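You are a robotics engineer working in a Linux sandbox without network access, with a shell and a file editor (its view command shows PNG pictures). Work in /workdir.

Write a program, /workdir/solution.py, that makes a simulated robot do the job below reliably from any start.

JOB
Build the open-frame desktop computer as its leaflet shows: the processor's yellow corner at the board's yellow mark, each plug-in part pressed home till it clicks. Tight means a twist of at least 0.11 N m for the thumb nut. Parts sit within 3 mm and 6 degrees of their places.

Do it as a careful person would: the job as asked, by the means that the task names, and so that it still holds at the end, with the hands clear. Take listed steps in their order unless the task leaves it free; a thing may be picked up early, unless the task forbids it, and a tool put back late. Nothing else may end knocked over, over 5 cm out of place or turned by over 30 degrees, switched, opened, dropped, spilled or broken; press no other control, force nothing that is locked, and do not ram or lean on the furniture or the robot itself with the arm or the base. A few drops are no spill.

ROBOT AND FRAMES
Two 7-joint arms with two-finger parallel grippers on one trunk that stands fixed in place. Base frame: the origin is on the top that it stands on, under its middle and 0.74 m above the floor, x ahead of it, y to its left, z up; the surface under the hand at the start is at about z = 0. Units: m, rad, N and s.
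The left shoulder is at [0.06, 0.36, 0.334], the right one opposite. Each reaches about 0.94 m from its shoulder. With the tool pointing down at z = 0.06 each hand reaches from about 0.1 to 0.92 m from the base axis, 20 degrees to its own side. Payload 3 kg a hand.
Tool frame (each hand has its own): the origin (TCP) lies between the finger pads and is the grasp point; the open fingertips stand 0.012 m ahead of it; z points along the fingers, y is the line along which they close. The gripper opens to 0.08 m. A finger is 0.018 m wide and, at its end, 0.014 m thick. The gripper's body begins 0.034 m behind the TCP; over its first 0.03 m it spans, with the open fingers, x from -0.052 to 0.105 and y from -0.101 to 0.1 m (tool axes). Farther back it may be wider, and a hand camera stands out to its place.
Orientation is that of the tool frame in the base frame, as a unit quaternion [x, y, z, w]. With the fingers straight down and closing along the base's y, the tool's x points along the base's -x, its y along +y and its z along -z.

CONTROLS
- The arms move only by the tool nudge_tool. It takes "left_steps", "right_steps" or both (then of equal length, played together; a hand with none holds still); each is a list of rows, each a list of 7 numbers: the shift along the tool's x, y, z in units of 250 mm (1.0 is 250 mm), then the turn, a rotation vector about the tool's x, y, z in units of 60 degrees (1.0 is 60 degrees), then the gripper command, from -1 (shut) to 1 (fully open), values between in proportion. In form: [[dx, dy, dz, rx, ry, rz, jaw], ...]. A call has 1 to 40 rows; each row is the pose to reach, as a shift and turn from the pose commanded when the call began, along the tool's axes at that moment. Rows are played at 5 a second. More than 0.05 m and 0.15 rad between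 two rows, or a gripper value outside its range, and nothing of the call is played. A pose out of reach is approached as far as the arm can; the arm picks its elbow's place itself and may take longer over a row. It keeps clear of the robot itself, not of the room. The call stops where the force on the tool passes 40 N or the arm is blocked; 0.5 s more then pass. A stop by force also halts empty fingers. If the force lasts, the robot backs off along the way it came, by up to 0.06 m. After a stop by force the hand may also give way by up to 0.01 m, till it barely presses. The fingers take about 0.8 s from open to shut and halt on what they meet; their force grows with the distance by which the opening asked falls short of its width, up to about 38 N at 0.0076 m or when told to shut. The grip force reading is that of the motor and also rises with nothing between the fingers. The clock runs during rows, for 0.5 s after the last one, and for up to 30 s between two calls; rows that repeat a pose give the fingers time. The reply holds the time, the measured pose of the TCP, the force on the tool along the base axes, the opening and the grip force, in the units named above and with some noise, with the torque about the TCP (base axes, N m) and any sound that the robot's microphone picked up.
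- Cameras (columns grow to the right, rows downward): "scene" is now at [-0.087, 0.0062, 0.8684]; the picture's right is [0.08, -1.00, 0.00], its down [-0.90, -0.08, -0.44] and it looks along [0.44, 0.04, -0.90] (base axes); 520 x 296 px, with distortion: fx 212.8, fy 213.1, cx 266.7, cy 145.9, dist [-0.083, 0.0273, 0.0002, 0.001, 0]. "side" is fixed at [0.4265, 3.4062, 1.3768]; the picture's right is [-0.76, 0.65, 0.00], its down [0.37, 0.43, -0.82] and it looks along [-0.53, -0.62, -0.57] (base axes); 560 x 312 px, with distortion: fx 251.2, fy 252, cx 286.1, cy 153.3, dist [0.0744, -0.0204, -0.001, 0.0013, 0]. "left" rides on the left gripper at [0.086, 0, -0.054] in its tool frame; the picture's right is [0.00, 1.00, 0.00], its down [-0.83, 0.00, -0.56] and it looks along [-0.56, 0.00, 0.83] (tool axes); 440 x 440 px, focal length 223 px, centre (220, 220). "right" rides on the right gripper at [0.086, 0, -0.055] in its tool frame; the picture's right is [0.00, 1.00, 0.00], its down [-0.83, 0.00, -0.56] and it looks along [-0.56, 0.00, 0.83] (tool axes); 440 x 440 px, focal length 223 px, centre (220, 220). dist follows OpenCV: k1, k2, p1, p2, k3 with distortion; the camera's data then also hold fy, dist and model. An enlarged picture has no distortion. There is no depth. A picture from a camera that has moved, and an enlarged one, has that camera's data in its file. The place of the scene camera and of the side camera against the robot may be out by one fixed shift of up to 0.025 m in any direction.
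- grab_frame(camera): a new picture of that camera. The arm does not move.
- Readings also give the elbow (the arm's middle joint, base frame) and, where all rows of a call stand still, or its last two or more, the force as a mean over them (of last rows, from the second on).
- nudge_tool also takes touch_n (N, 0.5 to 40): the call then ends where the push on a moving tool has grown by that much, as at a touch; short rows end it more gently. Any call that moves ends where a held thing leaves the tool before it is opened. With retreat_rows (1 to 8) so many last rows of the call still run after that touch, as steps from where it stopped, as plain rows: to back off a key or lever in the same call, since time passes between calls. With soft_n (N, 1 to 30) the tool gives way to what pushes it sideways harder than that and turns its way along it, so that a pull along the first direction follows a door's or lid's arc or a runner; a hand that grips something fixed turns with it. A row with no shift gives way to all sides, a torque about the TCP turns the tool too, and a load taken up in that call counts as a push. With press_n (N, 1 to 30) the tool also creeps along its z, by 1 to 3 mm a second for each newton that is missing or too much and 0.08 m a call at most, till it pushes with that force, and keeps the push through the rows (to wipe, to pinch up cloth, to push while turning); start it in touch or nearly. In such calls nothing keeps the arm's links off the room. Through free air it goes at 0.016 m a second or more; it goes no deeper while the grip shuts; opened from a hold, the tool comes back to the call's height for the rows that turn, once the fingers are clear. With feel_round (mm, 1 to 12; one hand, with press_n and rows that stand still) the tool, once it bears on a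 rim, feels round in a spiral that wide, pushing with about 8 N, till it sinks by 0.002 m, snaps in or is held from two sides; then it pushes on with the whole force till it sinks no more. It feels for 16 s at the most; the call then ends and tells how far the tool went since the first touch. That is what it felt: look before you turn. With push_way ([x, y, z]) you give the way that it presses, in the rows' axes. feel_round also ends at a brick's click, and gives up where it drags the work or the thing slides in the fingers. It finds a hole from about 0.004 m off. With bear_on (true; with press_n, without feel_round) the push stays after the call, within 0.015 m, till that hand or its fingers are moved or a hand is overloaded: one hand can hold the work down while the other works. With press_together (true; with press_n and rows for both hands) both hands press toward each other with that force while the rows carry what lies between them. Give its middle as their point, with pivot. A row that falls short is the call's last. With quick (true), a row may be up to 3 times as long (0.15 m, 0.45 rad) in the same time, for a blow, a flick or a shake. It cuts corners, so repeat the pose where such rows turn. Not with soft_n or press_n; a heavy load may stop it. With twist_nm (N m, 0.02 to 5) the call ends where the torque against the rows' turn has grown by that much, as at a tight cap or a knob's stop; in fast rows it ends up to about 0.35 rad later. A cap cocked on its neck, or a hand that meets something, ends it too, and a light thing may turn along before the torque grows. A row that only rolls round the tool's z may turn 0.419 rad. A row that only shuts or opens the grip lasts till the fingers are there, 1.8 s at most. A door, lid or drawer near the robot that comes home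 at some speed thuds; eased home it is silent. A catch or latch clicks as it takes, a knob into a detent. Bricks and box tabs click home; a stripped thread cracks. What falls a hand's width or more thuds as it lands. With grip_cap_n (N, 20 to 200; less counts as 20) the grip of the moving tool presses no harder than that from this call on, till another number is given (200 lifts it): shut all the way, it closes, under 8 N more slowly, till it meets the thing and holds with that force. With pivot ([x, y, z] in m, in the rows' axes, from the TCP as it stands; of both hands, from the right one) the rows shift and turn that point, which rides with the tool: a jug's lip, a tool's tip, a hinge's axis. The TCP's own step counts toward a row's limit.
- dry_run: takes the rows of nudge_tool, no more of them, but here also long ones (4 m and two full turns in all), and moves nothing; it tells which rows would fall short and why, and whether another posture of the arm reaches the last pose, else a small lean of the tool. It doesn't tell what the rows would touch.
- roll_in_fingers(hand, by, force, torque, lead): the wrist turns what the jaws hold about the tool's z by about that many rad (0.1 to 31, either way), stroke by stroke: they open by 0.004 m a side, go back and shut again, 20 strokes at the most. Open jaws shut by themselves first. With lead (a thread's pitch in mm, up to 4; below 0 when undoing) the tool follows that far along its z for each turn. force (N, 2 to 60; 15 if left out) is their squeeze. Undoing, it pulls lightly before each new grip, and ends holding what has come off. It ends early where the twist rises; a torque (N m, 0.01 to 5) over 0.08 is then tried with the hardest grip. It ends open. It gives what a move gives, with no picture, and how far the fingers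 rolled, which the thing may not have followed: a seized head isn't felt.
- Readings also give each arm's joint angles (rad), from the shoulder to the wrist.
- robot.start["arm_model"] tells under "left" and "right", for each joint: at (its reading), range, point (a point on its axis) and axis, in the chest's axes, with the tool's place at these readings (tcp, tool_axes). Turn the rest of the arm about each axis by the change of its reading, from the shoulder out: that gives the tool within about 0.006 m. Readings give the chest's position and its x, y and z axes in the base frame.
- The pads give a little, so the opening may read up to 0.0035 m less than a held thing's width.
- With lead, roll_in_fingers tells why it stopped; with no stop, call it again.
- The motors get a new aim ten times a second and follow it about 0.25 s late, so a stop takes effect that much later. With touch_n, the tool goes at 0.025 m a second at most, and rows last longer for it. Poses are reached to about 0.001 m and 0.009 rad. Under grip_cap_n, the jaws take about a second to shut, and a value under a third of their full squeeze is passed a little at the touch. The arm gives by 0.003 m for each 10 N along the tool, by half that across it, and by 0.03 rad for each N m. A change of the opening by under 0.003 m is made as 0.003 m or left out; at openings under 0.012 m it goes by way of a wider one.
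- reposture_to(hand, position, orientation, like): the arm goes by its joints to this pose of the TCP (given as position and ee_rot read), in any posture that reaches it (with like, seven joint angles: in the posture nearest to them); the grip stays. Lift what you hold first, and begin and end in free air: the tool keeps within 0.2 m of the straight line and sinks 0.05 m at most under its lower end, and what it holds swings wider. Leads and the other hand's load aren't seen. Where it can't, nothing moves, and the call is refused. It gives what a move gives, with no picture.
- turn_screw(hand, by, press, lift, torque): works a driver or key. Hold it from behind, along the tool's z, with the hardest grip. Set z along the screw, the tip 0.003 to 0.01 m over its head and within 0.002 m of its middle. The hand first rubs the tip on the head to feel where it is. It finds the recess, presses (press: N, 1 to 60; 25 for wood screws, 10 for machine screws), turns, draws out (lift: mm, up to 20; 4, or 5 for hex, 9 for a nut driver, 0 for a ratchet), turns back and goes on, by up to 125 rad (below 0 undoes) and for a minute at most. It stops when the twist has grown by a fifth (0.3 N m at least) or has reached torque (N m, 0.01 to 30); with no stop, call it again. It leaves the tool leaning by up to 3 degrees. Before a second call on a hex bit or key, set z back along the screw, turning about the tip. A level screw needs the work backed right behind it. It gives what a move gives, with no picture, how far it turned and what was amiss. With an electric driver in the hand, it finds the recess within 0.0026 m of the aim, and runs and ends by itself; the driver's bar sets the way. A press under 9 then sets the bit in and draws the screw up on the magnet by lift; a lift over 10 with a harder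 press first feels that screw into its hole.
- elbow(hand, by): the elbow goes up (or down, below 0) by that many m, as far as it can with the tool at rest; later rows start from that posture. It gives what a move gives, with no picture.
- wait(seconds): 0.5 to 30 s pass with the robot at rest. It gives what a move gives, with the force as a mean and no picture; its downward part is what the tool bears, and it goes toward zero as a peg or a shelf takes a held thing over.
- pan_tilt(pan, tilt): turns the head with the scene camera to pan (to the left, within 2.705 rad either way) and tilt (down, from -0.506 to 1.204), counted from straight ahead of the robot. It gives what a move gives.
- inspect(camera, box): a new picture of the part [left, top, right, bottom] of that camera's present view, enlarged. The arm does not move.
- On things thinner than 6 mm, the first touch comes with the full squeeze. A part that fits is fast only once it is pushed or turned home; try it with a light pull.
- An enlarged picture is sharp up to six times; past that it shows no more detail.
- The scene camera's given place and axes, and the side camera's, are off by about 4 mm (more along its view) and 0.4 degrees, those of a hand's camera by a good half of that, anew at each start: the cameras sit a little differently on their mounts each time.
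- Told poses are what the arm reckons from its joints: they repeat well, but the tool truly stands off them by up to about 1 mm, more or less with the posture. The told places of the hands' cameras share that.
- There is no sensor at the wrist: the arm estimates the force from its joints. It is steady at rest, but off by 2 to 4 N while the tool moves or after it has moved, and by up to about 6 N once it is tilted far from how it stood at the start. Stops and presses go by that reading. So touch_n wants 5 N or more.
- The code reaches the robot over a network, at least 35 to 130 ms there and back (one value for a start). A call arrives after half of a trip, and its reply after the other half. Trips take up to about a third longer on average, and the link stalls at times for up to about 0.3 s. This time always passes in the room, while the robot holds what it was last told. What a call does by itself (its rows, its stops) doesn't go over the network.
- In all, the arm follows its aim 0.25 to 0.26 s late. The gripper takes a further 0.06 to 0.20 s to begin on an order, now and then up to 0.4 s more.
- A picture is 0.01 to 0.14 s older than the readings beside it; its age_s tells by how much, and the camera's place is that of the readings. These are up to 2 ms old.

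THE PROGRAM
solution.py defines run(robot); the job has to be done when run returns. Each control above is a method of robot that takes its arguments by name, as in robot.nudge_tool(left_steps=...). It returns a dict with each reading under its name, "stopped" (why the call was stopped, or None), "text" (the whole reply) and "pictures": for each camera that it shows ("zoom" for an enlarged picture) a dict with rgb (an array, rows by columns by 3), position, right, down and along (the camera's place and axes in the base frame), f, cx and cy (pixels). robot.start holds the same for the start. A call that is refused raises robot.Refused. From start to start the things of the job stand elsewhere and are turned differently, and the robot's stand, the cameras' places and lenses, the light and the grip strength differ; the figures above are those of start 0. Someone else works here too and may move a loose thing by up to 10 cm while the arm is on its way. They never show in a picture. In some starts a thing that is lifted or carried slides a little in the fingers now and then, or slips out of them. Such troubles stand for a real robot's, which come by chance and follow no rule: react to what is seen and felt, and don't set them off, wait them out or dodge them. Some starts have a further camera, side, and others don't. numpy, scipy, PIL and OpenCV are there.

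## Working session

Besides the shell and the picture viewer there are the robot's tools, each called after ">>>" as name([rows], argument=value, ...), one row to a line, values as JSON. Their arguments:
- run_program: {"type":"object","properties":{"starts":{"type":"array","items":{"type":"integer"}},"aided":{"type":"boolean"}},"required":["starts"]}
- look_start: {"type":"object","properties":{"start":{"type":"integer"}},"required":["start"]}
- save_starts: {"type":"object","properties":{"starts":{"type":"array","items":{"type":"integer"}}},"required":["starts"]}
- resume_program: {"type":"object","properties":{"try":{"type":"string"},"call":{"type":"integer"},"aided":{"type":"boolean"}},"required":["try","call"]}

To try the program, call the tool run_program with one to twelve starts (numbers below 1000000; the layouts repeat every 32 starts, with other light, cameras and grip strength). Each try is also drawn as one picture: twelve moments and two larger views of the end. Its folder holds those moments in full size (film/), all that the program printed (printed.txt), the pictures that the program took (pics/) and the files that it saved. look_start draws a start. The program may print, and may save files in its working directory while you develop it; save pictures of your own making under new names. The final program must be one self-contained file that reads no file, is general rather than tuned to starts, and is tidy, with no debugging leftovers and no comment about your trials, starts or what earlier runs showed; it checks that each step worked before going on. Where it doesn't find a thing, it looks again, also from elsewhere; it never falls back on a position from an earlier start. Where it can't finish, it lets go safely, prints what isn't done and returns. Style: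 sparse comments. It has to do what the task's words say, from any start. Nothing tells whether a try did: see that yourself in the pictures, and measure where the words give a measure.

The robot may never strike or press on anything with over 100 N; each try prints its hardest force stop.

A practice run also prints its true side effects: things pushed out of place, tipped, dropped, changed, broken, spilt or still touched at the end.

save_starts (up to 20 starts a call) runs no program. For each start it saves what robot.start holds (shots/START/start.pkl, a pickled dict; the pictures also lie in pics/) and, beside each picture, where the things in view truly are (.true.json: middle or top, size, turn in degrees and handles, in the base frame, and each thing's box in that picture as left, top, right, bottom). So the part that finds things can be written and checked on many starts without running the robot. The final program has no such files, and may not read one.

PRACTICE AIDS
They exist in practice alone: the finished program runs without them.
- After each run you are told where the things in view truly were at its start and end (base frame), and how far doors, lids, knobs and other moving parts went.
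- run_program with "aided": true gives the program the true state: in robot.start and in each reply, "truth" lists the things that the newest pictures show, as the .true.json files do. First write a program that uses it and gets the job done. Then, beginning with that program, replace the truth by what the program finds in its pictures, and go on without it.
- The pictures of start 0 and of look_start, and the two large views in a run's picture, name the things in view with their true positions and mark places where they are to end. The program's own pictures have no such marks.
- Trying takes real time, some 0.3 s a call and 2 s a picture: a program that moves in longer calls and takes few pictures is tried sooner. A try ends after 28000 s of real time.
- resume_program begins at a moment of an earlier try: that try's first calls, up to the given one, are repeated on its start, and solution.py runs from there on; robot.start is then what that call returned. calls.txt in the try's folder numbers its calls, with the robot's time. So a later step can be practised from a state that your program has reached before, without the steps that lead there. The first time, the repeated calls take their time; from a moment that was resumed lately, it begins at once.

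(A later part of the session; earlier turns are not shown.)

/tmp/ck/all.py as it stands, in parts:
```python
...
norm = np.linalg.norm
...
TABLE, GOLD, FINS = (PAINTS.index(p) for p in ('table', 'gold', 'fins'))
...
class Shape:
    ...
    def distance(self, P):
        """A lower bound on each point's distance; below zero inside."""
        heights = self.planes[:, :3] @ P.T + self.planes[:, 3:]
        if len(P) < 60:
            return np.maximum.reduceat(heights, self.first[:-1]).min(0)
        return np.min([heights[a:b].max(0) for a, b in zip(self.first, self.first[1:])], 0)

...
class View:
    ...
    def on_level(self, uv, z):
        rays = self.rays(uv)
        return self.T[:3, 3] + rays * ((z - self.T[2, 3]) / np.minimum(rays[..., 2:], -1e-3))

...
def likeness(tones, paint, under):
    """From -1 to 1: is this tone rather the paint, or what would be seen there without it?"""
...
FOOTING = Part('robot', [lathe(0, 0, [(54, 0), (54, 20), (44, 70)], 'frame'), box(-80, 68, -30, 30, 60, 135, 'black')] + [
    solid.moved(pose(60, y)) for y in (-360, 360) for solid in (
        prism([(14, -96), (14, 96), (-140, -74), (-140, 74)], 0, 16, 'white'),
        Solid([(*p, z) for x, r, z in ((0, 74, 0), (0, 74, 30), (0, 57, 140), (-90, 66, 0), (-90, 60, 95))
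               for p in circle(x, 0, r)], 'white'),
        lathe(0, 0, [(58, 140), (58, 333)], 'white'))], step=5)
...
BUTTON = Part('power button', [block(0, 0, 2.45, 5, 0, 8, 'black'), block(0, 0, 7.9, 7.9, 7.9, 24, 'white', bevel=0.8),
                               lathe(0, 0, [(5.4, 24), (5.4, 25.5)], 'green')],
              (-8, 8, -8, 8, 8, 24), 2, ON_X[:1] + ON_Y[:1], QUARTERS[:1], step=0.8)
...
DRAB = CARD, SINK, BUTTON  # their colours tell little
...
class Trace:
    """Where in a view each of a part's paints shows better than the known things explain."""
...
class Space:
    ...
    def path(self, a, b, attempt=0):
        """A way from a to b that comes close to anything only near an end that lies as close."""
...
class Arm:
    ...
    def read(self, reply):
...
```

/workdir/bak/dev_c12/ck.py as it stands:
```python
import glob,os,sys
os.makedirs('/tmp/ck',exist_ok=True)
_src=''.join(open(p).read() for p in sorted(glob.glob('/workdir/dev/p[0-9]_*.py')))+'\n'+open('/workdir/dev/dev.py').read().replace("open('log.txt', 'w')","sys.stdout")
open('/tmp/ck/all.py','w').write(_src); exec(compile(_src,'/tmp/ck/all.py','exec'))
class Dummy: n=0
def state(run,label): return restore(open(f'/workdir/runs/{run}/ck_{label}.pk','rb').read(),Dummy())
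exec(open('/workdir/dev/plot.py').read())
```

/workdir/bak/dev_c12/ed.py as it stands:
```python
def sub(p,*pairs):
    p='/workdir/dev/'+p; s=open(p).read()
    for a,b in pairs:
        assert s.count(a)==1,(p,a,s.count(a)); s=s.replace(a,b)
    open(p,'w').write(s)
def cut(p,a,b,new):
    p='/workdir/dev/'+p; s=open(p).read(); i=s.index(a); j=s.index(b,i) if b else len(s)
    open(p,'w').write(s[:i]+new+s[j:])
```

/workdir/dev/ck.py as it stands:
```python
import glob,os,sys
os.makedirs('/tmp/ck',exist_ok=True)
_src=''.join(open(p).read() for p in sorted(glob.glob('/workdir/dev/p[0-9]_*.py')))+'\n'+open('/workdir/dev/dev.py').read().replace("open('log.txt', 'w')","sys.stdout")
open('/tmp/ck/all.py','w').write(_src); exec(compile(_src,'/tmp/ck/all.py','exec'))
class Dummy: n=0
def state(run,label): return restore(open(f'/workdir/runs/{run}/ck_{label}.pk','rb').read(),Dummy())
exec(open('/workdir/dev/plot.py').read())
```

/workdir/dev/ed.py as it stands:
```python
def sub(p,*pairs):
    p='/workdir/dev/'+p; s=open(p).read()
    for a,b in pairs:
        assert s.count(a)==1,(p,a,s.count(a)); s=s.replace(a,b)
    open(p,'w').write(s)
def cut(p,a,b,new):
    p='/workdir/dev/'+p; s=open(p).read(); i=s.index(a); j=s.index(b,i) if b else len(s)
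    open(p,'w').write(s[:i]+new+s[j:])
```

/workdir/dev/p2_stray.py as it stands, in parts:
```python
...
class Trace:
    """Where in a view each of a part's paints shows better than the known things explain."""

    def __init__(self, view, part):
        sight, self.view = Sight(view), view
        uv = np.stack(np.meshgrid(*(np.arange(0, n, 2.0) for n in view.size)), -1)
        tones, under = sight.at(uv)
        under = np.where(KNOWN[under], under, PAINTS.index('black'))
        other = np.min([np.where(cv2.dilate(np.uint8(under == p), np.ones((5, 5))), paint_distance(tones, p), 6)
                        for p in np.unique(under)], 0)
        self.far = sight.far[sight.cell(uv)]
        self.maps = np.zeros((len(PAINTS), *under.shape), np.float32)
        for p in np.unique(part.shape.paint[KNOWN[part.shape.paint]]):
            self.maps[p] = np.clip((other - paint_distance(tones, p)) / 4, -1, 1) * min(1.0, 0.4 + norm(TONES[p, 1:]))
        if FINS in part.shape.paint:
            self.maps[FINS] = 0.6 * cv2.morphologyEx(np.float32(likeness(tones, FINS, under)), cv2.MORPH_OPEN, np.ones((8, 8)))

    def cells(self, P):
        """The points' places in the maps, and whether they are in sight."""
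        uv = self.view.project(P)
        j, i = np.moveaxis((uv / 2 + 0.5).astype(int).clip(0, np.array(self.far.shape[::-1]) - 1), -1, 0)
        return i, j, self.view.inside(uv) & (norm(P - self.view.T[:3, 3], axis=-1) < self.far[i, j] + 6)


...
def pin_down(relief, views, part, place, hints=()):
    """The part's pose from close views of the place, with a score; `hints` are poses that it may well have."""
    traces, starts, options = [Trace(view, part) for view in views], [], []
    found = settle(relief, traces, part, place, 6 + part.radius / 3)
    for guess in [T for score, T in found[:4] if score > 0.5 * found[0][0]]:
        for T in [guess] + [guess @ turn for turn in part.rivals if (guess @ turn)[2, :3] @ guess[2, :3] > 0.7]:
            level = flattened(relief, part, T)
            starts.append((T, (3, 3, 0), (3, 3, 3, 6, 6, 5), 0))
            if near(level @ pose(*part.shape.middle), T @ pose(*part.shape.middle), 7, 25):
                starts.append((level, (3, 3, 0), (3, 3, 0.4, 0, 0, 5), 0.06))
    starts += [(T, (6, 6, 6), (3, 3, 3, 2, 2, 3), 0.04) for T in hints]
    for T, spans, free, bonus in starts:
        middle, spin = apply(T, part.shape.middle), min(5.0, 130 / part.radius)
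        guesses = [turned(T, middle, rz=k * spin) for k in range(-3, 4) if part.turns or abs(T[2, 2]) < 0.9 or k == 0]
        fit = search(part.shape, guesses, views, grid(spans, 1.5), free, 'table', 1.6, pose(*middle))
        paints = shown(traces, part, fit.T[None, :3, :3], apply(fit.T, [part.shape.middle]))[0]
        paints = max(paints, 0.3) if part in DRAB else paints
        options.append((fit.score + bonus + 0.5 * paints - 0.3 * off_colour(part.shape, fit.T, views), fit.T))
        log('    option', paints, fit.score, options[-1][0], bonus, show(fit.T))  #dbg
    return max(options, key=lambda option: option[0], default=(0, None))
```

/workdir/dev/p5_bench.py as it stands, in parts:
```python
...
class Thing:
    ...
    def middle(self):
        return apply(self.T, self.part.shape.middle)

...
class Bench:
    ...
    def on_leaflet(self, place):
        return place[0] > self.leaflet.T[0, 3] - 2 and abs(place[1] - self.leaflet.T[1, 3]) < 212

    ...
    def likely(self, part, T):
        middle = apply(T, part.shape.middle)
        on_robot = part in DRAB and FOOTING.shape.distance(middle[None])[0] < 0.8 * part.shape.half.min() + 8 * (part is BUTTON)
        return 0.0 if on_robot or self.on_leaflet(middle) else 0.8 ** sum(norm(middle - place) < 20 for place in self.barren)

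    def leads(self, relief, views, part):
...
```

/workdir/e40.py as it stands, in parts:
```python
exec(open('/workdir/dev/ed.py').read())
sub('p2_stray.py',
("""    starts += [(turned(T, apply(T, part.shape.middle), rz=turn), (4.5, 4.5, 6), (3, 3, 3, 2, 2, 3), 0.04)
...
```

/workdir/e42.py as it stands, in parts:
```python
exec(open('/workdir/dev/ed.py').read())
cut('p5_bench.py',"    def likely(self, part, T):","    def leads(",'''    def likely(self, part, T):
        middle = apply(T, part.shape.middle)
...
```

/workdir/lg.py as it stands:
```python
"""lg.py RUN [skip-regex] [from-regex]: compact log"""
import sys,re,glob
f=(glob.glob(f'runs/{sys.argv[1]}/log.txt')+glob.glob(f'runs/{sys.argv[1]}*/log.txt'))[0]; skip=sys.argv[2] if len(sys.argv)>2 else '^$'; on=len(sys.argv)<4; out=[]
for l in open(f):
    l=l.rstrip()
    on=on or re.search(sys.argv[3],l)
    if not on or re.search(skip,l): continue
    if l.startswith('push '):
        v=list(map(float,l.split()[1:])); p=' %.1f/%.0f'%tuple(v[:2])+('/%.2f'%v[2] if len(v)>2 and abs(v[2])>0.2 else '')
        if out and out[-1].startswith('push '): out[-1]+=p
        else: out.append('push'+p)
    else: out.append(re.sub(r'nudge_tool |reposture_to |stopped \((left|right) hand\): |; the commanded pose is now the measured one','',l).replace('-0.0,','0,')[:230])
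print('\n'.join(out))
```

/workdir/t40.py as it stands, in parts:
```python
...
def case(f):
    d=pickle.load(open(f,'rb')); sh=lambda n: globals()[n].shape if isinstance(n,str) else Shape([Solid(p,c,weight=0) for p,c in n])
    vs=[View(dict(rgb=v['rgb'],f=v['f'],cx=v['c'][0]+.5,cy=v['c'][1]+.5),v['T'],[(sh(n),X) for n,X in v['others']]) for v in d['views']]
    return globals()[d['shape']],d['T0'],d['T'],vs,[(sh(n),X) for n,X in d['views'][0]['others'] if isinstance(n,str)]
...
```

```bash
cd /workdir && ls runs/038_start8/*.pk | grep -E 'seek|pin' ; ls runs/038_start9/*.pk | grep -E 'seek|pin'; ls runs/038_start13/*.pk | grep -E 'seek|pin'; cat dev/p0_base.py | sed -n 1,90p; sed -n 1,80p dev/p2_find.py
```

```text
runs/038_start8/1005_seek.pk
runs/038_start8/1018_pin.pk
runs/038_start8/1030_pin.pk
runs/038_start8/1041_pin.pk
runs/038_start8/1098_seek.pk
runs/038_start8/1110_pin.pk
runs/038_start8/1119_pin.pk
runs/038_start8/1128_pin.pk
runs/038_start8/1154_pin.pk
runs/038_start8/1169_seek.pk
runs/038_start8/1185_pin.pk
runs/038_start8/1195_pin.pk
runs/038_start8/1204_pin.pk
runs/038_start8/1260_pin.pk
runs/038_start8/1270_seek.pk
runs/038_start8/1283_pin.pk
runs/038_start8/1292_pin.pk
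runs/038_start8/1323_pin.pk
runs/038_start8/1335_seek.pk
runs/038_start8/1348_pin.pk
runs/038_start8/1358_pin.pk
runs/038_start8/1370_pin.pk
runs/038_start8/1397_pin.pk
runs/038_start8/1408_seek.pk
runs/038_start8/1421_pin.pk
runs/038_start8/1431_pin.pk
runs/038_start8/1442_pin.pk
runs/038_start8/1457_seek.pk
runs/038_start8/1466_pin.pk
runs/038_start8/1476_pin.pk
runs/038_start8/1490_pin.pk
runs/038_start8/1523_seek.pk
runs/038_start8/1534_pin.pk
runs/038_start8/1547_pin.pk
runs/038_start8/1556_pin.pk
runs/038_start8/1570_pin.pk
runs/038_start8/1591_seek.pk
runs/038_start8/1602_pin.pk
runs/038_start8/1611_pin.pk
runs/038_start8/1626_pin.pk
runs/038_start8/1650_pin.pk
runs/038_start8/1659_seek.pk
runs/038_start8/1668_pin.pk
runs/038_start8/1680_pin.pk
runs/038_start8/1692_pin.pk
runs/038_start8/1716_seek.pk
runs/038_start8/1738_pin.pk
runs/038_start8/1753_pin.pk
runs/038_start8/1769_pin.pk
runs/038_start8/1824_seek.pk
runs/038_start8/1837_pin.pk
runs/038_start8/1849_pin.pk
runs/038_start8/1868_pin.pk
runs/038_start8/220_pin.pk
runs/038_start8/229_seek.pk
runs/038_start8/241_pin.pk
runs/038_start8/253_pin.pk
runs/038_start8/266_pin.pk
runs/038_start8/292_pin.pk
runs/038_start8/317_pin.pk
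runs/038_start8/328_seek.pk
runs/038_start8/343_pin.pk
runs/038_start8/356_pin.pk
runs/038_start8/367_pin.pk
runs/038_start8/388_seek.pk
runs/038_start8/397_pin.pk
runs/038_start8/406_pin.pk
runs/038_start8/416_pin.pk
runs/038_start8/449_seek.pk
runs/038_start8/461_pin.pk
runs/038_start8/480_pin.pk
runs/038_start8/489_pin.pk
runs/038_start8/556_pin.pk
runs/038_start8/580_pin.pk
runs/038_start8/607_pin.pk
runs/038_start8/618_seek.pk
runs/038_start8/631_pin.pk
runs/038_start8/641_pin.pk
runs/038_start8/666_pin.pk
runs/038_start8/677_seek.pk
runs/038_start8/689_pin.pk
runs/038_start8/702_pin.pk
runs/038_start8/711_pin.pk
runs/038_start8/728_seek.pk
runs/038_start8/737_pin.pk
runs/038_start8/752_pin.pk
runs/038_start8/763_pin.pk
runs/038_start8/795_pin.pk
runs/038_start8/806_seek.pk
runs/038_start8/818_pin.pk
runs/038_start8/830_pin.pk
runs/038_start8/842_pin.pk
runs/038_start8/852_seek.pk
runs/038_start8/865_pin.pk
runs/038_start8/877_pin.pk
runs/038_start8/890_pin.pk
runs/038_start8/939_pin.pk
runs/038_start8/950_seek.pk
runs/038_start8/963_pin.pk
runs/038_start8/978_pin.pk
runs/038_start8/988_pin.pk
runs/038_start9/180_seek.pk
runs/038_start9/189_pin.pk
runs/038_start9/199_pin.pk
runs/038_start9/210_seek.pk
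runs/038_start9/219_pin.pk
runs/038_start9/228_pin.pk
runs/038_start9/262_seek.pk
runs/038_start9/284_pin.pk
runs/038_start9/295_pin.pk
runs/038_start9/309_pin.pk
runs/038_start9/437_pin.pk
runs/038_start9/451_pin.pk
runs/038_start9/478_pin.pk
runs/038_start9/488_seek.pk
runs/038_start9/502_pin.pk
runs/038_start9/512_pin.pk
runs/038_start9/522_pin.pk
runs/038_start9/548_pin.pk
runs/038_start9/581_pin.pk
runs/038_start9/593_seek.pk
runs/038_start9/607_pin.pk
runs/038_start9/633_pin.pk
runs/038_start9/644_seek.pk
runs/038_start9/662_pin.pk
runs/038_start9/672_pin.pk
runs/038_start9/682_pin.pk
runs/038_start9/699_seek.pk
runs/038_start9/712_pin.pk
runs/038_start9/725_pin.pk
runs/038_start9/739_pin.pk
runs/038_start9/794_seek.pk
runs/038_start9/806_pin.pk
runs/038_start9/824_pin.pk
runs/038_start9/837_pin.pk
runs/038_start9/871_seek.pk
runs/038_start9/884_pin.pk
runs/038_start9/898_pin.pk
runs/038_start13/1016_pin.pk
runs/038_start13/1318_pin.pk
runs/038_start13/1328_seek.pk
runs/038_start13/1337_pin.pk
runs/038_start13/1348_seek.pk
runs/038_start13/1357_pin.pk
runs/038_start13/1368_pin.pk
runs/038_start13/1424_seek.pk
runs/038_start13/1435_pin.pk
runs/038_start13/1468_seek.pk
runs/038_start13/1478_pin.pk
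runs/038_start13/1488_pin.pk
runs/038_start13/1498_pin.pk
runs/038_start13/1554_seek.pk
runs/038_start13/1565_pin.pk
runs/038_start13/1575_seek.pk
runs/038_start13/1584_pin.pk
runs/038_start13/1595_seek.pk
runs/038_start13/1606_pin.pk
runs/038_start13/1616_pin.pk
runs/038_start13/1648_seek.pk
runs/038_start13/1658_pin.pk
runs/038_start13/1669_pin.pk
runs/038_start13/1678_pin.pk
runs/038_start13/1736_seek.pk
runs/038_start13/1747_pin.pk
runs/038_start13/1757_pin.pk
runs/038_start13/1789_seek.pk
runs/038_start13/1799_pin.pk
runs/038_start13/1809_pin.pk
runs/038_start13/1824_pin.pk
runs/038_start13/1833_pin.pk
runs/038_start13/1843_seek.pk
runs/038_start13/1852_pin.pk
runs/038_start13/1863_seek.pk
runs/038_start13/1875_pin.pk
runs/038_start13/1885_pin.pk
runs/038_start13/1940_seek.pk
runs/038_start13/1951_pin.pk
runs/038_start13/1984_seek.pk
runs/038_start13/1994_pin.pk
runs/038_start13/2004_pin.pk
runs/038_start13/2014_pin.pk
runs/038_start13/203_pin.pk
runs/038_start13/2070_seek.pk
runs/038_start13/2081_pin.pk
runs/038_start13/525_seek.pk
runs/038_start13/535_pin.pk
"""Builds the open-frame desktop computer. Lengths are in mm, angles in degrees unless named otherwise."""
import contextlib
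import functools
import itertools

import cv2
import numpy as np
from scipy.ndimage import median_filter, percentile_filter
from scipy.spatial import ConvexHull
from scipy.spatial.transform import Rotation

norm = np.linalg.norm


class Trouble(Exception):
    pass


class Lost(Exception):
    """The part at hand is not where it was thought to be."""


# ---------------------------------------------------------------- poses

def pose(x=0.0, y=0.0, z=0.0, rx=0.0, ry=0.0, rz=0.0):
    T = np.eye(4)
    T[:3, :3] = Rotation.from_euler('xyz', [rx, ry, rz], degrees=True).as_matrix()
    T[:3, 3] = x, y, z
    return T


def twist(v):
    T = np.eye(4)
    T[:3, :3] = Rotation.from_rotvec(v[3:], degrees=True).as_matrix()
    T[:3, 3] = v[:3]
    return T


def untwist(T):
    return np.r_[T[:3, 3], Rotation.from_matrix(T[:3, :3]).as_rotvec(degrees=True)]


def inv(T):
    S = np.eye(4)
    S[:3, :3] = T[:3, :3].T
    S[:3, 3] = -T[:3, :3].T @ T[:3, 3]
    return S


def rigid(T):
    return twist(untwist(T))


def apply(T, P):
    return np.asarray(P, float) @ T[:3, :3].T + T[:3, 3]


def shifted(T, x=0.0, y=0.0, z=0.0):
    return pose(x, y, z) @ T


def turned(T, about, **angles):
    return pose(*about, **angles) @ pose(*-np.asarray(about)) @ T


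def yaw_of(T):
    return np.degrees(np.arctan2(T[1, 0], T[0, 0]))


def tilt_of(T):
    return np.degrees(np.arccos(np.clip(T[2, 2], -1, 1)))


def wrap(angle, period=360.0):
    return (angle + period / 2) % period - period / 2


def unit(v):
    return v / np.maximum(norm(v, axis=-1, keepdims=True), 1e-9)


def gap(A, B):
    d = untwist(inv(A) @ B)
    return norm(d[:3]), norm(d[3:])


def near(A, B, shift, turn):
    return bool((np.array(gap(A, B)) < (shift, turn)).all())


# ---------------------------------------------------------------- finding parts in a picture

def paint_distance(tones, paint):
    """Squared distance from a paint, which may look paler or stronger, and darker or brighter, than it is."""
    hue, grey = TONES[paint, 1:] - TONES[TABLE, 1:], tones[..., 1:3] - TONES[TABLE, 1:]
    strong = norm(hue)
    share = np.clip(grey @ hue / (strong ** 2 + 1e-6), 0.5, 1.3)
    off = norm(grey - share[..., None] * hue, axis=-1) / (0.1 + 0.12 * strong)
    glare = (tones[..., 0] > 5.25) & (paint == GOLD)
    return np.minimum(np.where(glare, 1.0, 9.0),
                      off ** 2 + ((tones[..., 0] - TONES[paint, 0]) / (0.3 + 0.45 * min(strong, 1.0))) ** 2)


def likeness(tones, paint, under):
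    """From -1 to 1: is this tone rather the paint, or what would be seen there without it?"""
    if paint == FINS:
        return np.clip(np.minimum(2 * np.log(tones[..., 3] / 1.7), 3 - 0.5 * paint_distance(tones, paint)), -1, 1)
    other = np.zeros(tones.shape[:-1])
    for p in np.unique(under):
        other = np.where(under == p, paint_distance(tones, p), other)
    return np.clip((np.minimum(other, 6.0) - paint_distance(tones, paint)) / 4, -1, 1)


class Sight:
    """A view with the light taken out, judged by the things known to be in it."""

    def __init__(self, view):
        self.view = view
        u, v = np.meshgrid(*(np.arange(2, n, 5.0) for n in view.size))
        uv = np.stack([u, v], -1)
        far, paint, _, which = view.cast(uv.reshape(-1, 2), view.others)
        self.far, self.under = far.reshape(u.shape), np.where(which < 0, TABLE, paint).reshape(u.shape)
        light = view.sample(uv, 1.5) - TONES[self.under]
        self.light = np.stack([median_filter(light[..., k], 27, mode='mirror') for k in range(3)], -1)
        cast = np.median(light[..., 1:], (0, 1))
        self.light[..., 1:] = self.light[..., 1:].clip(cast - 0.15, cast + 0.15)
        rough = cv2.GaussianBlur(np.abs(view.tones(0.6)[..., 0] - view.tones(2.0)[..., 0]), (0, 0), 2.0)[2::5, 2::5]
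        self.rough = (rough + 1e-3) / (percentile_filter(rough, 20, 27, mode='mirror') + 2e-3)

    def cell(self, uv):
        j, i = np.moveaxis(np.clip(np.round((uv - 2) / 5).astype(int), 0, np.array(self.under.shape[::-1]) - 1), -1, 0)
        return i, j

    def at(self, uv):
        i, j = self.cell(uv)
        return np.concatenate([self.view.sample(uv) - self.light[i, j], self.rough[i, j, None]], -1), self.under[i, j]

    def painted(self, shape, T):
        """How well the faces of the shape at pose T show their paints, and what share of it is in sight."""
        corners = self.view.project(apply(T, shape.points))
        uv = np.random.default_rng(0).uniform(corners.min(0), corners.max(0), (900, 2))
        whole = (self.view.cast(uv, [(shape, T)])[3] == 0).sum()
        uv = uv[self.view.inside(uv)]
        _, paint, normal, which = self.view.cast(uv, [(shape, T)] + self.view.others)
        tones, under = self.at(uv)
        weight = (which == 0) * (0.3 + np.maximum(normal[:, 2], 0))
        total, count = 0.0, 1e-6
        for p in np.unique(paint[(which == 0) & TELLING[paint]]):
            w = weight * (paint == p)
            total += w @ likeness(tones, p, under) / np.sqrt(w.sum())
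            count += np.sqrt(w.sum())
        return total / count, (which == 0).sum() / (whole + 1)


class TopView:
    """A picture redrawn as a map of the bench, on which outlines are looked for."""
    LEVEL = 10.0

    def __init__(self, sight, grain, bounds):
        self.sight, self.grain, view = sight, grain, sight.view
        corners = view.on_level(np.array([(0, 0), (0, 1), (1, 0), (1, 1)]) * view.size, self.LEVEL)[:, :2]
        self.origin = np.maximum(corners.min(0), bounds[0])
        counts = np.maximum((np.minimum(corners.max(0), bounds[1]) - self.origin) // grain, 4).astype(int)
        x, y = np.meshgrid(*(np.arange(2 * n) * grain / 2 for n in counts), indexing='ij')
        uv = view.project(np.stack([x + self.origin[0], y + self.origin[1], 0 * x + self.LEVEL], -1))
        self.seen = view.inside(uv)[::2, ::2]
        self.tones, self.under = sight.at(uv[::2, ::2])
        dx, dy = np.gradient(cv2.GaussianBlur(view.sample(uv), (0, 0), 0.7), axis=(0, 1))
        steps = [soft(2 * norm(dx * np.cos(a) + dy * np.sin(a), axis=-1)) for a in np.arange(8, dtype=np.float32) * np.pi / 8]
        self.layers = {k: self.seen * cv2.dilate(steps[k] - 0.6 * steps[k - 4], np.ones((3, 3)))[::2, ::2] for k in range(8)}
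```

```bash
cd /workdir && python3 t40.py '038_start8/229_seek.pk' '038_start8/328_seek.pk' '038_start8/388_seek.pk' '038_start8/449_seek.pk' '038_start9/180_seek.pk' '038_start9/210_seek.pk' '038_start9/262_seek.pk' '038_start9/488_seek.pk' '038_start9/593_seek.pk' '038_start9/644_seek.pk' && python3 - <<'E'
import sys; sys.path.insert(0,'dev')
from ed import *
sub('p2_stray.py',
("""            self.maps[FINS] = 0.6 * cv2.morphologyEx(np.float32(likeness(tones, FINS, under)), cv2.MORPH_OPEN, np.ones((8, 8)))
""","""            self.maps[FINS] = 0.6 * cv2.morphologyEx(np.float32(likeness(tones, FINS, under)), cv2.MORPH_OPEN, np.ones((8, 8)))
        side = int(3 * np.sqrt(np.sort(part.shape.half)[1:].prod()) * view.f / np.median(np.minimum(self.far, 900))) | 1
        for shows in self.maps:
            sprawl = cv2.blur(np.maximum(shows, 0), (side, side))
            shows *= np.where(shows > 0, np.clip(1.5 - sprawl / 0.3, 0, 1), 1)
"""),
('''    """Where in a view each of a part's paints shows better than the known things explain."""''',
 '''    """Where in a view each of a part's paints shows better than the known things explain, in patches no bigger than the part."""'''),
("""        paints = max(paints, 0.3) if part in DRAB else paints
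""","""        paints = np.clip(paints, 0.3 if part in DRAB else -1, 1.2)
"""))
sub('p5_bench.py',
("""        on_robot = part in DRAB and FOOTING.shape.distance(middle[None])[0] < 0.8 * part.shape.half.min() + 8 * (part is BUTTON)
        return 0.0 if on_robot or self.on_leaflet(middle) else 0.8 ** sum(norm(middle - place) < 20 for place in self.barren)
""","""        on_robot = FOOTING.shape.distance(middle[None])[0] < 0.8 * part.shape.half.min() + 8 * (part is BUTTON)
        off_bench = (np.abs(middle[:2] - self.bounds.mean(0)) > np.ptp(self.bounds, axis=0) / 2 + 10).any()
        if off_bench or self.on_leaflet(middle) or on_robot and part in DRAB:
            return 0.0
        return 0.8 ** (on_robot + sum(norm(middle - place) < 20 for place in self.barren))
"""))
E
echo; python3 t40.py '038_start8/229_seek.pk' '038_start8/328_seek.pk' '038_start8/388_seek.pk' '038_start8/449_seek.pk' '038_start9/180_seek.pk' '038_start9/210_seek.pk' '038_start9/262_seek.pk' '038_start9/488_seek.pk' '038_start9/593_seek.pk' '038_start9/644_seek.pk'
```

```text
runs/038_start8/229_seek.pk leads spacer 17,-79,82,6,95 17,-75,275,6,89 17,-81,216,6,88 17,-77,313,107,175 12,15,192,5,4 0,132,491,7,0 3s
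runs/038_start8/328_seek.pk leads spacer 17,-76,410,106,177 17,-68,303,98,89 17,-84,153,5,90 17,-75,253,6,94 16,-74,201,7,89 12,15,191,7,6 3s
runs/038_start8/388_seek.pk leads spacer 17,287,300,6,90 17,227,297,6,87 17,224,290,6,93 16,-68,297,26,84 13,26,277,21,97 8,-67,551,-1,85 3s
runs/038_start8/449_seek.pk leads spacer 17,-66,563,6,87 17,-82,-289,22,85 17,623,-306,7,99 15,710,150,10,31 15,144,-407,8,121 12,15,190,7,10 5s
runs/038_start9/180_seek.pk leads spacer 17,218,-327,6,89 9,212,-222,7,98 6,496,-223,1,105 5,209,-211,6,96 0,180,-129,7,0 0,182,-381,7,0 3s
runs/038_start9/210_seek.pk leads spacer 17,221,-515,6,90 17,220,-517,6,91 17,223,-519,6,90 17,224,-520,6,90 17,233,-532,6,91 0,228,-521,7,0 3s
runs/038_start9/262_seek.pk leads spacer 17,-84,547,6,89 17,-66,530,7,84 17,-73,-285,22,98 17,672,-399,7,81 15,143,-403,8,68 0,608,-217,42,0 5s
runs/038_start9/488_seek.pk leads spacer 17,-70,-94,6,88 15,-44,-284,31,89 10,66,-276,21,94 3,-62,-153,9,142 3,-64,-194,6,99 3s
runs/038_start9/593_seek.pk leads spacer 17,-37,-291,41,145 15,-64,-270,8,105 9,70,-291,100,90 9,-61,-145,8,73 8,-65,-187,7,78 6,10,-277,33,159 4s
runs/038_start9/644_seek.pk leads spacer 17,-68,-125,6,91 16,-55,-278,23,98 15,-57,-279,21,78 8,-66,-166,7,81 8,-66,-182,6,101 8,47,-291,101,101 3s

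runs/038_start8/229_seek.pk leads spacer 1,15,191,8,175 1,19,301,133,89 0,190,511,7,0 0,150,493,7,0 -5,110,185,9,162 -5,123,231,8,161 3s
runs/038_start8/328_seek.pk leads spacer 5,15,191,7,3 1,-67,269,6,92 0,-19,286,24,165 -0,59,277,24,21 3s
runs/038_start8/388_seek.pk leads spacer 5,99,546,6,87 2,13,190,7,173 1,8,439,23,73 1,128,369,105,154 -1,-53,530,9,146 -1,-43,500,11,33 3s
runs/038_start8/449_seek.pk leads spacer 8,456,-85,6,87 5,711,411,6,96 0,601,-63,29,102 0,606,23,42,75 0,597,-34,23,73 0,637,-92,99,96 5s
runs/038_start9/180_seek.pk leads spacer 6,421,16,20,107 4,441,-243,45,75 4,493,-219,6,87 4,513,4,15,94 0,456,-133,7,0 0,170,-77,7,0 3s
runs/038_start9/210_seek.pk leads spacer 7,308,223,33,20 7,309,223,34,112 6,311,179,32,94 5,447,-452,7,74 4,48,283,30,158 2,75,-293,93,162 2s
runs/038_start9/262_seek.pk leads spacer 7,425,24,21,135 3,203,-686,7,63 2,-41,-688,9,112 0,600,-33,22,103 0,607,25,39,14 0,210,561,7,0 5s
runs/038_start9/488_seek.pk leads spacer 1,69,-292,99,92 1,-64,-256,6,89 0,-7,-286,23,85 0,-71,-104,7,180 -1,-63,-152,8,147 -1,-60,-194,9,148 3s
runs/038_start9/593_seek.pk leads spacer 2,72,-292,101,159 1,-14,-287,23,99 0,-70,-273,6,90 -0,-68,-130,8,175 -1,-61,-217,9,142 -1,-61,-190,9,146 4s
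runs/038_start9/644_seek.pk leads spacer 1,69,-292,101,90 1,-17,-286,24,161 0,-63,-250,9,147 -0,-65,-115,7,179 -1,-60,-192,9,34 -1,-61,-166,9,35 3s
```

```bash
cd /workdir && python3 lg.py 038_start9 'option|regard|locate|push|lowered|stud|base|width|room|rise' | cut -c1-220 | sed -n 1,70p; ls runs/038_start9 | grep -v '\.pk' 
```

```text
calibration left 1.5,-0.5,-0.4 0.84
calibration left 1.5,-0.5,-0.4 0.86
calibration right 0.1,-2.3,0.9 0.87
calibration right 0.2,-2.4,0.8 0.86
overview [('frame', np.float64(1.11), array([339.96, -78.57,   0.  ,  -0.01,  -0.  , -88.55])), ('main board', np.float64(0.64), array([370.29, 186.14,  23.  ,  -0.  ,  -0.  , -86.51])), ('card holder', np.float64(1.11),
survey frame 0.51 335.8,-66.8,-0.1,0.0,-0.1,-88.0 333.4,-66.3,0.0,0,0,-88.6
survey main board 0.5 357.3,199.1,22.9,0,0.0,-89.1 363.7,198.4,23.0,0,0,-86.5
survey card holder 0.7 358.5,-328.7,0.0,-0.1,0,-88.9 357.4,-326.3,0,0,0,-88.9
found graphics card 1.04 599.5,-442.1,17.0,90.0,0.0,126.3
found fan 0.81 523.6,-155.7,0.1,0.0,0.0,6.5
found drive 0.95 311.8,-516.2,0,0.0,0.0,51.0
found processor block 1.09 533.5,20.7,0.0,0.0,0.0,89.6
found processor 1.1 498.4,115.3,0,0.0,0.0,-116.3
found heat sink 0.99 536.5,-77.4,0.0,0.0,0.0,91.0
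found thumb nut 1.18 634.1,290.1,0.0,0.0,0.0,-0.0
found thumb nut 1.17 261.9,89.0,0.0,0.0,0.0,0.0
found thumb nut 1.17 163.0,28.2,0.0,0.0,0.0,0.0
found thumb nut 1.13 193.5,185.6,0.0,0.0,0.0,-0.0
found spacer 1.19 218.9,288.6,0.0,0.0,0.0,-0.0
found spacer 1.15 465.1,276.9,0.0,0.0,0.0,0.0
found spacer 1.14 132.7,138.6,0.0,0.0,0.0,0.0
found spacer 1.14 479.0,222.7,0.0,0.0,0.0,0.0
found power button 0.84 246.3,-318.7,16.0,87.7,90.0,0.0
== checkpoint survey call 113 t 142.3 real 168
plan spacer 3.24 right grip 0.0,0.0,15.0,180.0,0.0,180.0 depth 11 open 28.0 132.7,138.6,15.0,-180.0,0.0,-170.0 None
#145 {'touch_n': 7} z 41.2 F -2.2,1.2,1.4 Mz 0.01 w 3.9 stopped in row 10 (right hand): TOUCH (on line)
#148 {'touch_n': 7} z 41.2 F -2.9,-0.3,0.7 Mz 0.09 w 3.9 stopped in row 9 (right hand): TOUCH (on line)
#151 {'touch_n': 7} z 41.5 F -2.3,1.0,1.1 Mz -0.05 w 3.9 stopped in row 10 (right hand): TOUCH (on line)
#154 {'touch_n': 7} z 44.9 F -1.4,2.7,-6.1 Mz -0.09 w 3.9 stopped in row 7 (right hand): TOUCH (on line)
#157 {'touch_n': 7} z 41.5 F -1.8,1.1,-4.2 Mz -0.08 w 3.9 stopped in row 10 (right hand): TOUCH (on line)
#160 {'touch_n': 7} z 42.5 F -2.5,2.4,-7.4 Mz 0.01 w 3.9 stopped in row 9 (right hand): TOUCH (on line)
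#163 {'touch_n': 7} z 42.2 F -0.5,2.2,-5.9 Mz -0.08 w 3.9 stopped in row 11 (right hand): TOUCH (on line)
#171 {} z 308.8 F -1.1,3.0,0.4 Mz 0.05 w 0.0 heard: thud | the held thing left the tool
LOST spacer 363.8,-132.2,294.6,12.9,15.4,-5.6
#172 {} z 181.1 F -0.6,-0.4,3.4 Mz -0.1 w 0.0 heard: thud
leads spacer 17.0,217.9,-327.2,6.0,89.0 8.8,211.9,-221.5,6.5,98.4 5.8,495.5,-222.7,1.4,105.5 5.0,209.1,-211.4,6.3,95.9 0.0,180.3,-128.8,7.0,0.0 0.0,182.3,-380.8,7.0,0.0
leads spacer 17.0,220.7,-514.9,6.0,90.3 17.0,220.4,-517.2,6.0,90.8 17.0,222.7,-518.9,6.0,90.3 17.0,224.2,-520.3,6.0,89.7 17.0,232.6,-531.8,6.1,91.2 0.0,228.3,-520.8,7.0,0.0
leads spacer 17.0,-84.1,547.0,6.1,88.9 16.9,-65.7,529.8,6.6,83.6 16.9,-72.6,-285.5,21.9,97.8 16.9,671.9,-399.5,6.8,81.4 14.7,143.5,-402.7,8.4,68.3 0.0,608.3,-216.8,41.5,0.0
#269 REFUSED it found no way there; nothing moved
#271 REFUSED it found no way there; nothing moved
#273 REFUSED it found no way there; nothing moved
go failed left 161.1,329.1,175.0,105.2,-35.0,-115.4 False
FOUND spacer 0.61 -43.7,-278.2,26.4,13.3,-56.7,92.2 -41.8,-283.8,30.1
plan spacer 3.52 right grip 0.0,0.0,15.0,180.0,0.0,180.0 depth 11 open 28.0 218.9,288.6,15.0,-180.0,0.0,-160.0 None
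#315 REFUSED it found no way there; nothing moved
plan spacer 3.58 right grip 0.0,0.0,15.0,180.0,0.0,180.0 depth 11 open 28.0 215.7,286.9,15.1,180.0,0.0,-60.0 None
#327 REFUSED it found no way there; nothing moved
#355 REFUSED it found no way there; nothing moved
#357 REFUSED it found no way there; nothing moved
#367 {'touch_n': 7} z 29.3 F -1.6,3.7,1.7 Mz 0.03 w 10.9 stopped in row 16 (right hand): TOUCH (on line)
== checkpoint 19 call 372 t 528.6 real 414
plan spacer 3.1 left grip 0.0,0.0,15.0,180.0,0.0,180.0 depth 11 open 28.0 479.0,222.7,15.0,-180.0,0.0,-180.0 None
#407 {'touch_n': 7} z 29.0 F -2.0,-1.7,1.3 Mz -0.1 w 10.9 stopped in row 17 (left hand): TOUCH (on line)
== checkpoint 18 call 411 t 575.5 real 441
pinches 2.4,2.5,3.2,3.5,3.0,4.4,3.1,6.4,3.3,3.8,6.6,2.9,2.8,3.4,2.4,3.9,2.8,4.0,6.3
excess inf 5 rough 3.49
plan spacer 3.49 right grip 6.6,1.1,4.2,2.1,-68.2,7.1 depth 18.66 open 21.16 -43.8,-278.1,34.3,-180.0,-54.2,-71.1 None
LOST spacer -43.7,-278.2,26.4,13.3,-56.7,92.2
FOUND spacer 1.06 -66.7,-285.6,0.6,95.4,-71.9,175.6 -66.8,-278.7,0.4
pinches
excess inf 5 rough inf
pinches
pinches
pinches
TROUBLE no grip on the spacer
LOST spacer -66.9,-271.7,0.2,-84.6,-71.9,175.6
FOUND spacer 0.87 -77.6,-269.8,6.0,90.0,-89.6,-125.9 -83.2,-265.7,6.0
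pinches 2.3,2.8,2.7,2.3,3.1,2.5,2.6,3.0,2.3,2.5,3.3,2.3,2.8,3.4,3.5,2.6,2.9,3.4,2.9,3.1,3.2,2.8,3.9,5.2
excess inf 5 rough 3.54
plan spacer 3.54 right grip 9.0,0.0,8.2,-178.9,-75.3,179.1 depth 16.4 open 21.06 -84.3,-265.0,15.0,179.8,14.7,143.7 None
calls.txt
film
film.png
full.txt
log.txt
pics
printed.txt
solution.py
```

```bash
cd /workdir && cat > t44.py <<'E'
import sys; sys.path.insert(0,'/workdir/dev')
exec(open('/workdir/t40.py').read().split("_log=log")[0])
rows=[]
for f in sys.argv[1:]:
    part,G,T,vs,st=case('runs/'+f)
    top=[];bot=[]
    for v in vs[:3]:
        t=Trace(v,part); m=t.maps.max(0)+np.minimum(0,t.maps.min(0))
        im=np.uint8(np.clip(128+127*m,0,255)); im=cv2.resize(im,(440,440),interpolation=cv2.INTER_NEAREST)
        top.append(cv2.resize(np.asarray(v.rgb)[...,::-1],(440,440))); bot.append(np.dstack([im]*3))
    rows+= [np.hstack(top),np.hstack(bot)]
cv2.imwrite('v/a.png',np.vstack(rows))
E
python3 t44.py 038_start8/229_seek.pk; grep -v '^$' runs/038_start9/printed.txt | head -30 | cut -c1-300
```

```text
EXC
```

View /workdir/v/a.png

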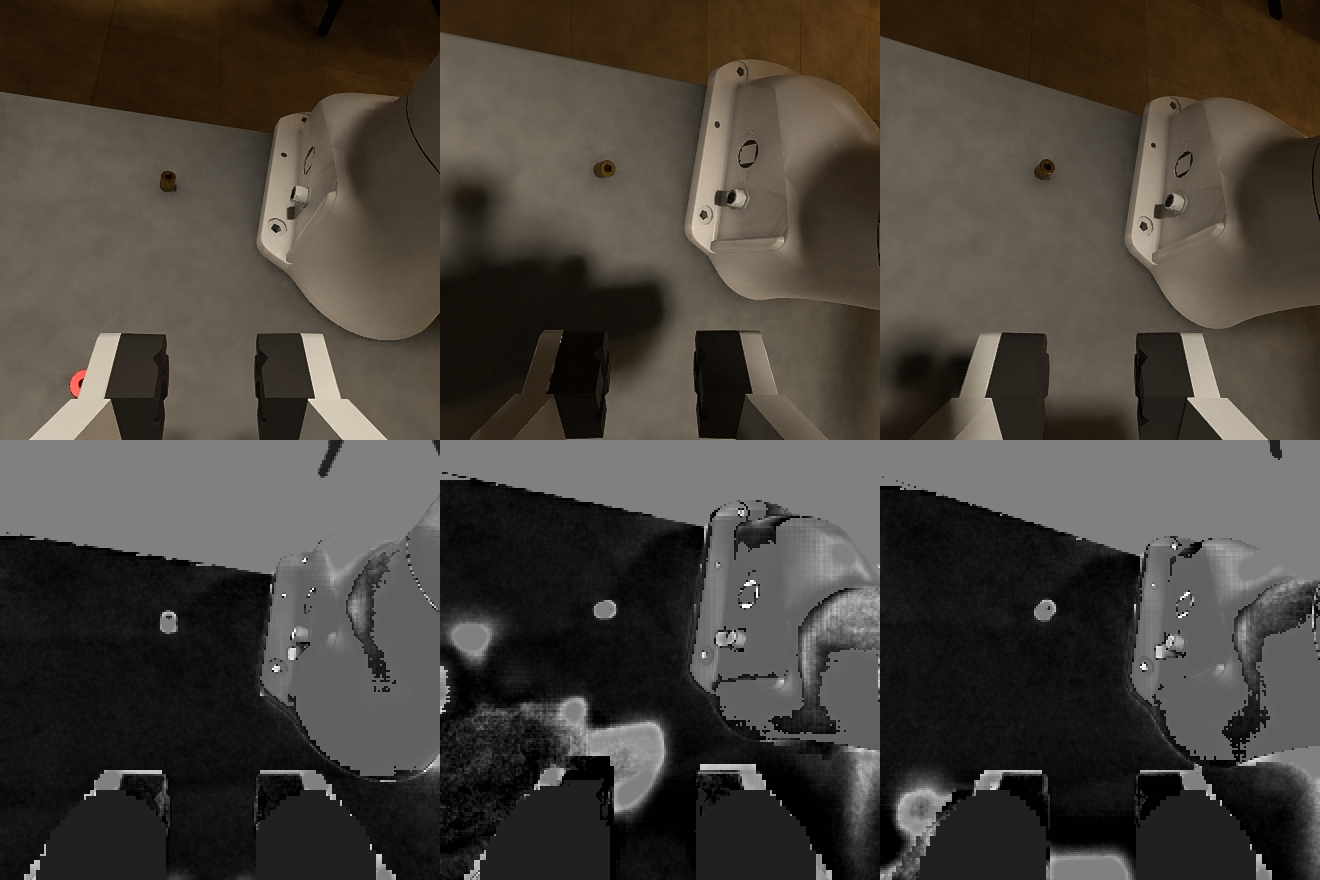

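```bash
cd /workdir && sed -n '/^class View/,/^def /p' dev/p1_fit.py | head -70; tail -12 runs/038_start9/log.txt | cut -c1-200
```

```text
class View:
    """A picture with its camera's pose T, and the (shape, pose) pairs known to stand in it."""

    def __init__(self, picture, T, others=()):
        self.rgb = np.ascontiguousarray(picture['rgb'], np.uint8)
        self.f, self.c = picture['f'], np.array([picture['cx'], picture['cy']]) - 0.5
        self.T, self.others, self.moving, self.close = T, list(others), {}, False
        self.size = np.array(self.rgb.shape[1::-1])
        self.blurred = {}

    def tones(self, blur):
        if blur not in self.blurred:
            self.blurred[blur] = features(cv2.GaussianBlur(self.rgb.astype(np.float32), (0, 0), blur))
        return self.blurred[blur]

    def project(self, P):
        Q = apply(inv(self.T), P)
        return Q[..., :2] / np.maximum(Q[..., 2:], 1.0) * self.f + self.c

    def rays(self, uv):
        xy = (np.asarray(uv, float) - self.c) / self.f
        return unit(np.concatenate([xy, np.ones_like(xy[..., :1])], -1) @ self.T[:3, :3].T)

    def on_level(self, uv, z):
        rays = self.rays(uv)
        return self.T[:3, 3] + rays * ((z - self.T[2, 3]) / np.minimum(rays[..., 2:], -1e-3))

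    def inside(self, uv, margin=2.0):
        return ((uv >= margin) & (uv <= self.size - 1 - margin)).all(-1)

    def sample(self, uv, blur=0.8):
        flat = uv.reshape(-1, 2).astype(np.float32)
        grid = np.vstack([flat, np.zeros((256 - len(flat) % 256, 2), np.float32)]).reshape(-1, 256, 2)
        out = cv2.remap(self.tones(blur), grid, None, cv2.INTER_LINEAR, borderMode=cv2.BORDER_REPLICATE)
        return out.reshape(-1, 3)[:len(flat)].reshape(*uv.shape[:-1], 3)

    def cast(self, uv, things):
        rays = self.rays(uv)
        far, paint = np.full(len(rays), np.inf), np.zeros(len(rays), int)
        normal, which = np.zeros((len(rays), 3)), np.full(len(rays), -1)
        for i, (shape, T) in enumerate(things):
            d, p, n = shape.cast(apply(inv(T), self.T[:3, 3]), rays @ T[:3, :3])
            hit = d < far
            far[hit], paint[hit], normal[hit], which[hit] = d[hit], p[hit], n[hit] @ T[:3, :3].T, i
        return far, paint, normal, which


class Outline:
    """The edges that a shape at pose T shows in a view, with the change of tone expected across each."""

    def __init__(self, shape, T, view, ground='any', most=900):
        s = shape.samples
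        sight = apply(inv(T), view.T[:3, 3]) - s[:, :3]
        a, b = (s[:, 6:9] * sight).sum(1) > 0, (s[:, 9:12] * sight).sum(1) > 0
        keep = ((a != b) | (a & b & (s[:, 12] > 0))) & view.inside(view.project(apply(T, s[:, :3])), 4)
        s = s[keep]
        if len(s) > most:
            s = s[np.random.default_rng(0).choice(len(s), most, replace=False)]
        P = apply(T, s[:, :3])
        uv = view.project(P)
        along = view.project(apply(T, s[:, :3] + s[:, 3:6])) - uv
        across = unit(along) @ np.array([[0.0, 1.0], [-1.0, 0.0]])
        far = norm(P - view.T[:3, 3], axis=1)
        aside = np.maximum(0.8, 0.15 * view.f / far)[:, None] * across
        things = [(shape, T)] + view.others
        (d1, p1, n1, w1), (d2, p2, n2, w2) = (view.cast(uv + k * aside, things) for k in (-1, 1))
        slack = 1.0 + 4 * far / view.f
        own = ((w1 == 0) & (d1 < far + 3 * slack)) | ((w2 == 0) & (d2 < far + 3 * slack))
        seen = own & (view.cast(uv, things)[0] > far - 0.6) & (np.minimum(d1, d2) > far - 3 * slack)
        p1, p2 = (np.where(w < 0, PAINTS.index(ground), p) for p, w in ((p1, w1), (p2, w2)))
  File "solution.py", line 2364, in set_in
    rise = self.align(arm, seat, attempt > 0)
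  File "solution.py", line 2301, in align
    self.side_look(arm, seat)
    ~~~~~~~~~~~~~~^^^^^^^^^^^
  File "solution.py", line 2338, in side_look
    fit = search(thing.part.shape, guesses, self.bench.dress(views, thing), grid((5, 0, 5), 1) @ arm.T[:3, :3].T,
                 (2, 0.05, 2, 0.05, 2, 0.05), 'any', 1, arm.T)
  File "solution.py", line 411, in search
    return max(fits, key=lambda fit: fit.score)
ValueError: max() iterable argument is empty
```

```bash
cd /workdir && python3 - <<'E'
import sys; sys.path.insert(0,'dev')
from ed import *
sub('p2_stray.py',
("""        side = int(3 * np.sqrt(np.sort(part.shape.half)[1:].prod()) * view.f / np.median(np.minimum(self.far, 900))) | 1
""","""        span = 3.5 * np.sqrt(np.sort(part.shape.half)[1:].prod())
        side = int(span * view.f / norm(view.on_level(view.size / 2, 10) - view.T[:3, 3])) | 1
"""))
E
python3 t40.py '038_start8/229_seek.pk' '038_start8/328_seek.pk' '038_start8/388_seek.pk' '038_start8/449_seek.pk' '038_start9/180_seek.pk' '038_start9/210_seek.pk' '038_start9/262_seek.pk' '038_start9/488_seek.pk' '038_start9/593_seek.pk' '038_start9/644_seek.pk'; python3 t44.py 038_start8/229_seek.pk 038_start9/210_seek.pk
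```

```text
runs/038_start8/229_seek.pk leads spacer 12,15,192,5,4 2,37,284,31,90 0,153,192,7,3 0,180,519,7,0 0,132,491,7,0 -2,37,104,9,35 3s
runs/038_start8/328_seek.pk leads spacer 11,15,191,7,6 2s
runs/038_start8/388_seek.pk leads spacer 8,14,191,6,89 7,186,362,7,105 6,98,545,7,83 5,-62,50,10,134 2,56,275,19,81 0,-62,83,13,17 3s
runs/038_start8/449_seek.pk leads spacer 12,623,-512,9,37 12,15,190,7,10 10,473,138,10,112 10,126,402,46,104 7,406,180,46,125 0,605,24,40,82 5s
runs/038_start9/180_seek.pk leads spacer 7,422,17,20,104 7,180,-327,7,103 5,442,-244,43,109 5,494,-220,5,90 4,531,6,12,101 0,542,-337,7,0 3s
runs/038_start9/210_seek.pk leads spacer 10,309,220,33,12 10,311,192,33,163 9,170,-90,8,110 7,201,-166,14,84 6,191,-140,11,80 0,608,25,39,77 3s
runs/038_start9/262_seek.pk leads spacer 11,120,415,9,40 10,638,-523,6,92 9,171,-89,6,102 7,204,-175,15,53 7,142,-394,7,71 0,607,26,39,84 6s
runs/038_start9/488_seek.pk leads spacer 5,-65,-262,6,91 0,-71,-104,7,96 -1,-63,-152,8,147 -1,-60,-193,9,37 3s
runs/038_start9/593_seek.pk leads spacer 3,73,-293,98,147 2,-66,-265,6,89 2,-19,-288,22,87 1,-21,-289,22,88 -0,-67,-125,7,179 -1,-61,-190,8,36 4s
runs/038_start9/644_seek.pk leads spacer 3,-65,-260,6,86 2,-63,-256,10,93 1,-22,-293,96,98 1,70,-293,95,161 -0,-67,-114,6,90 -1,-60,-192,9,145 4s
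```

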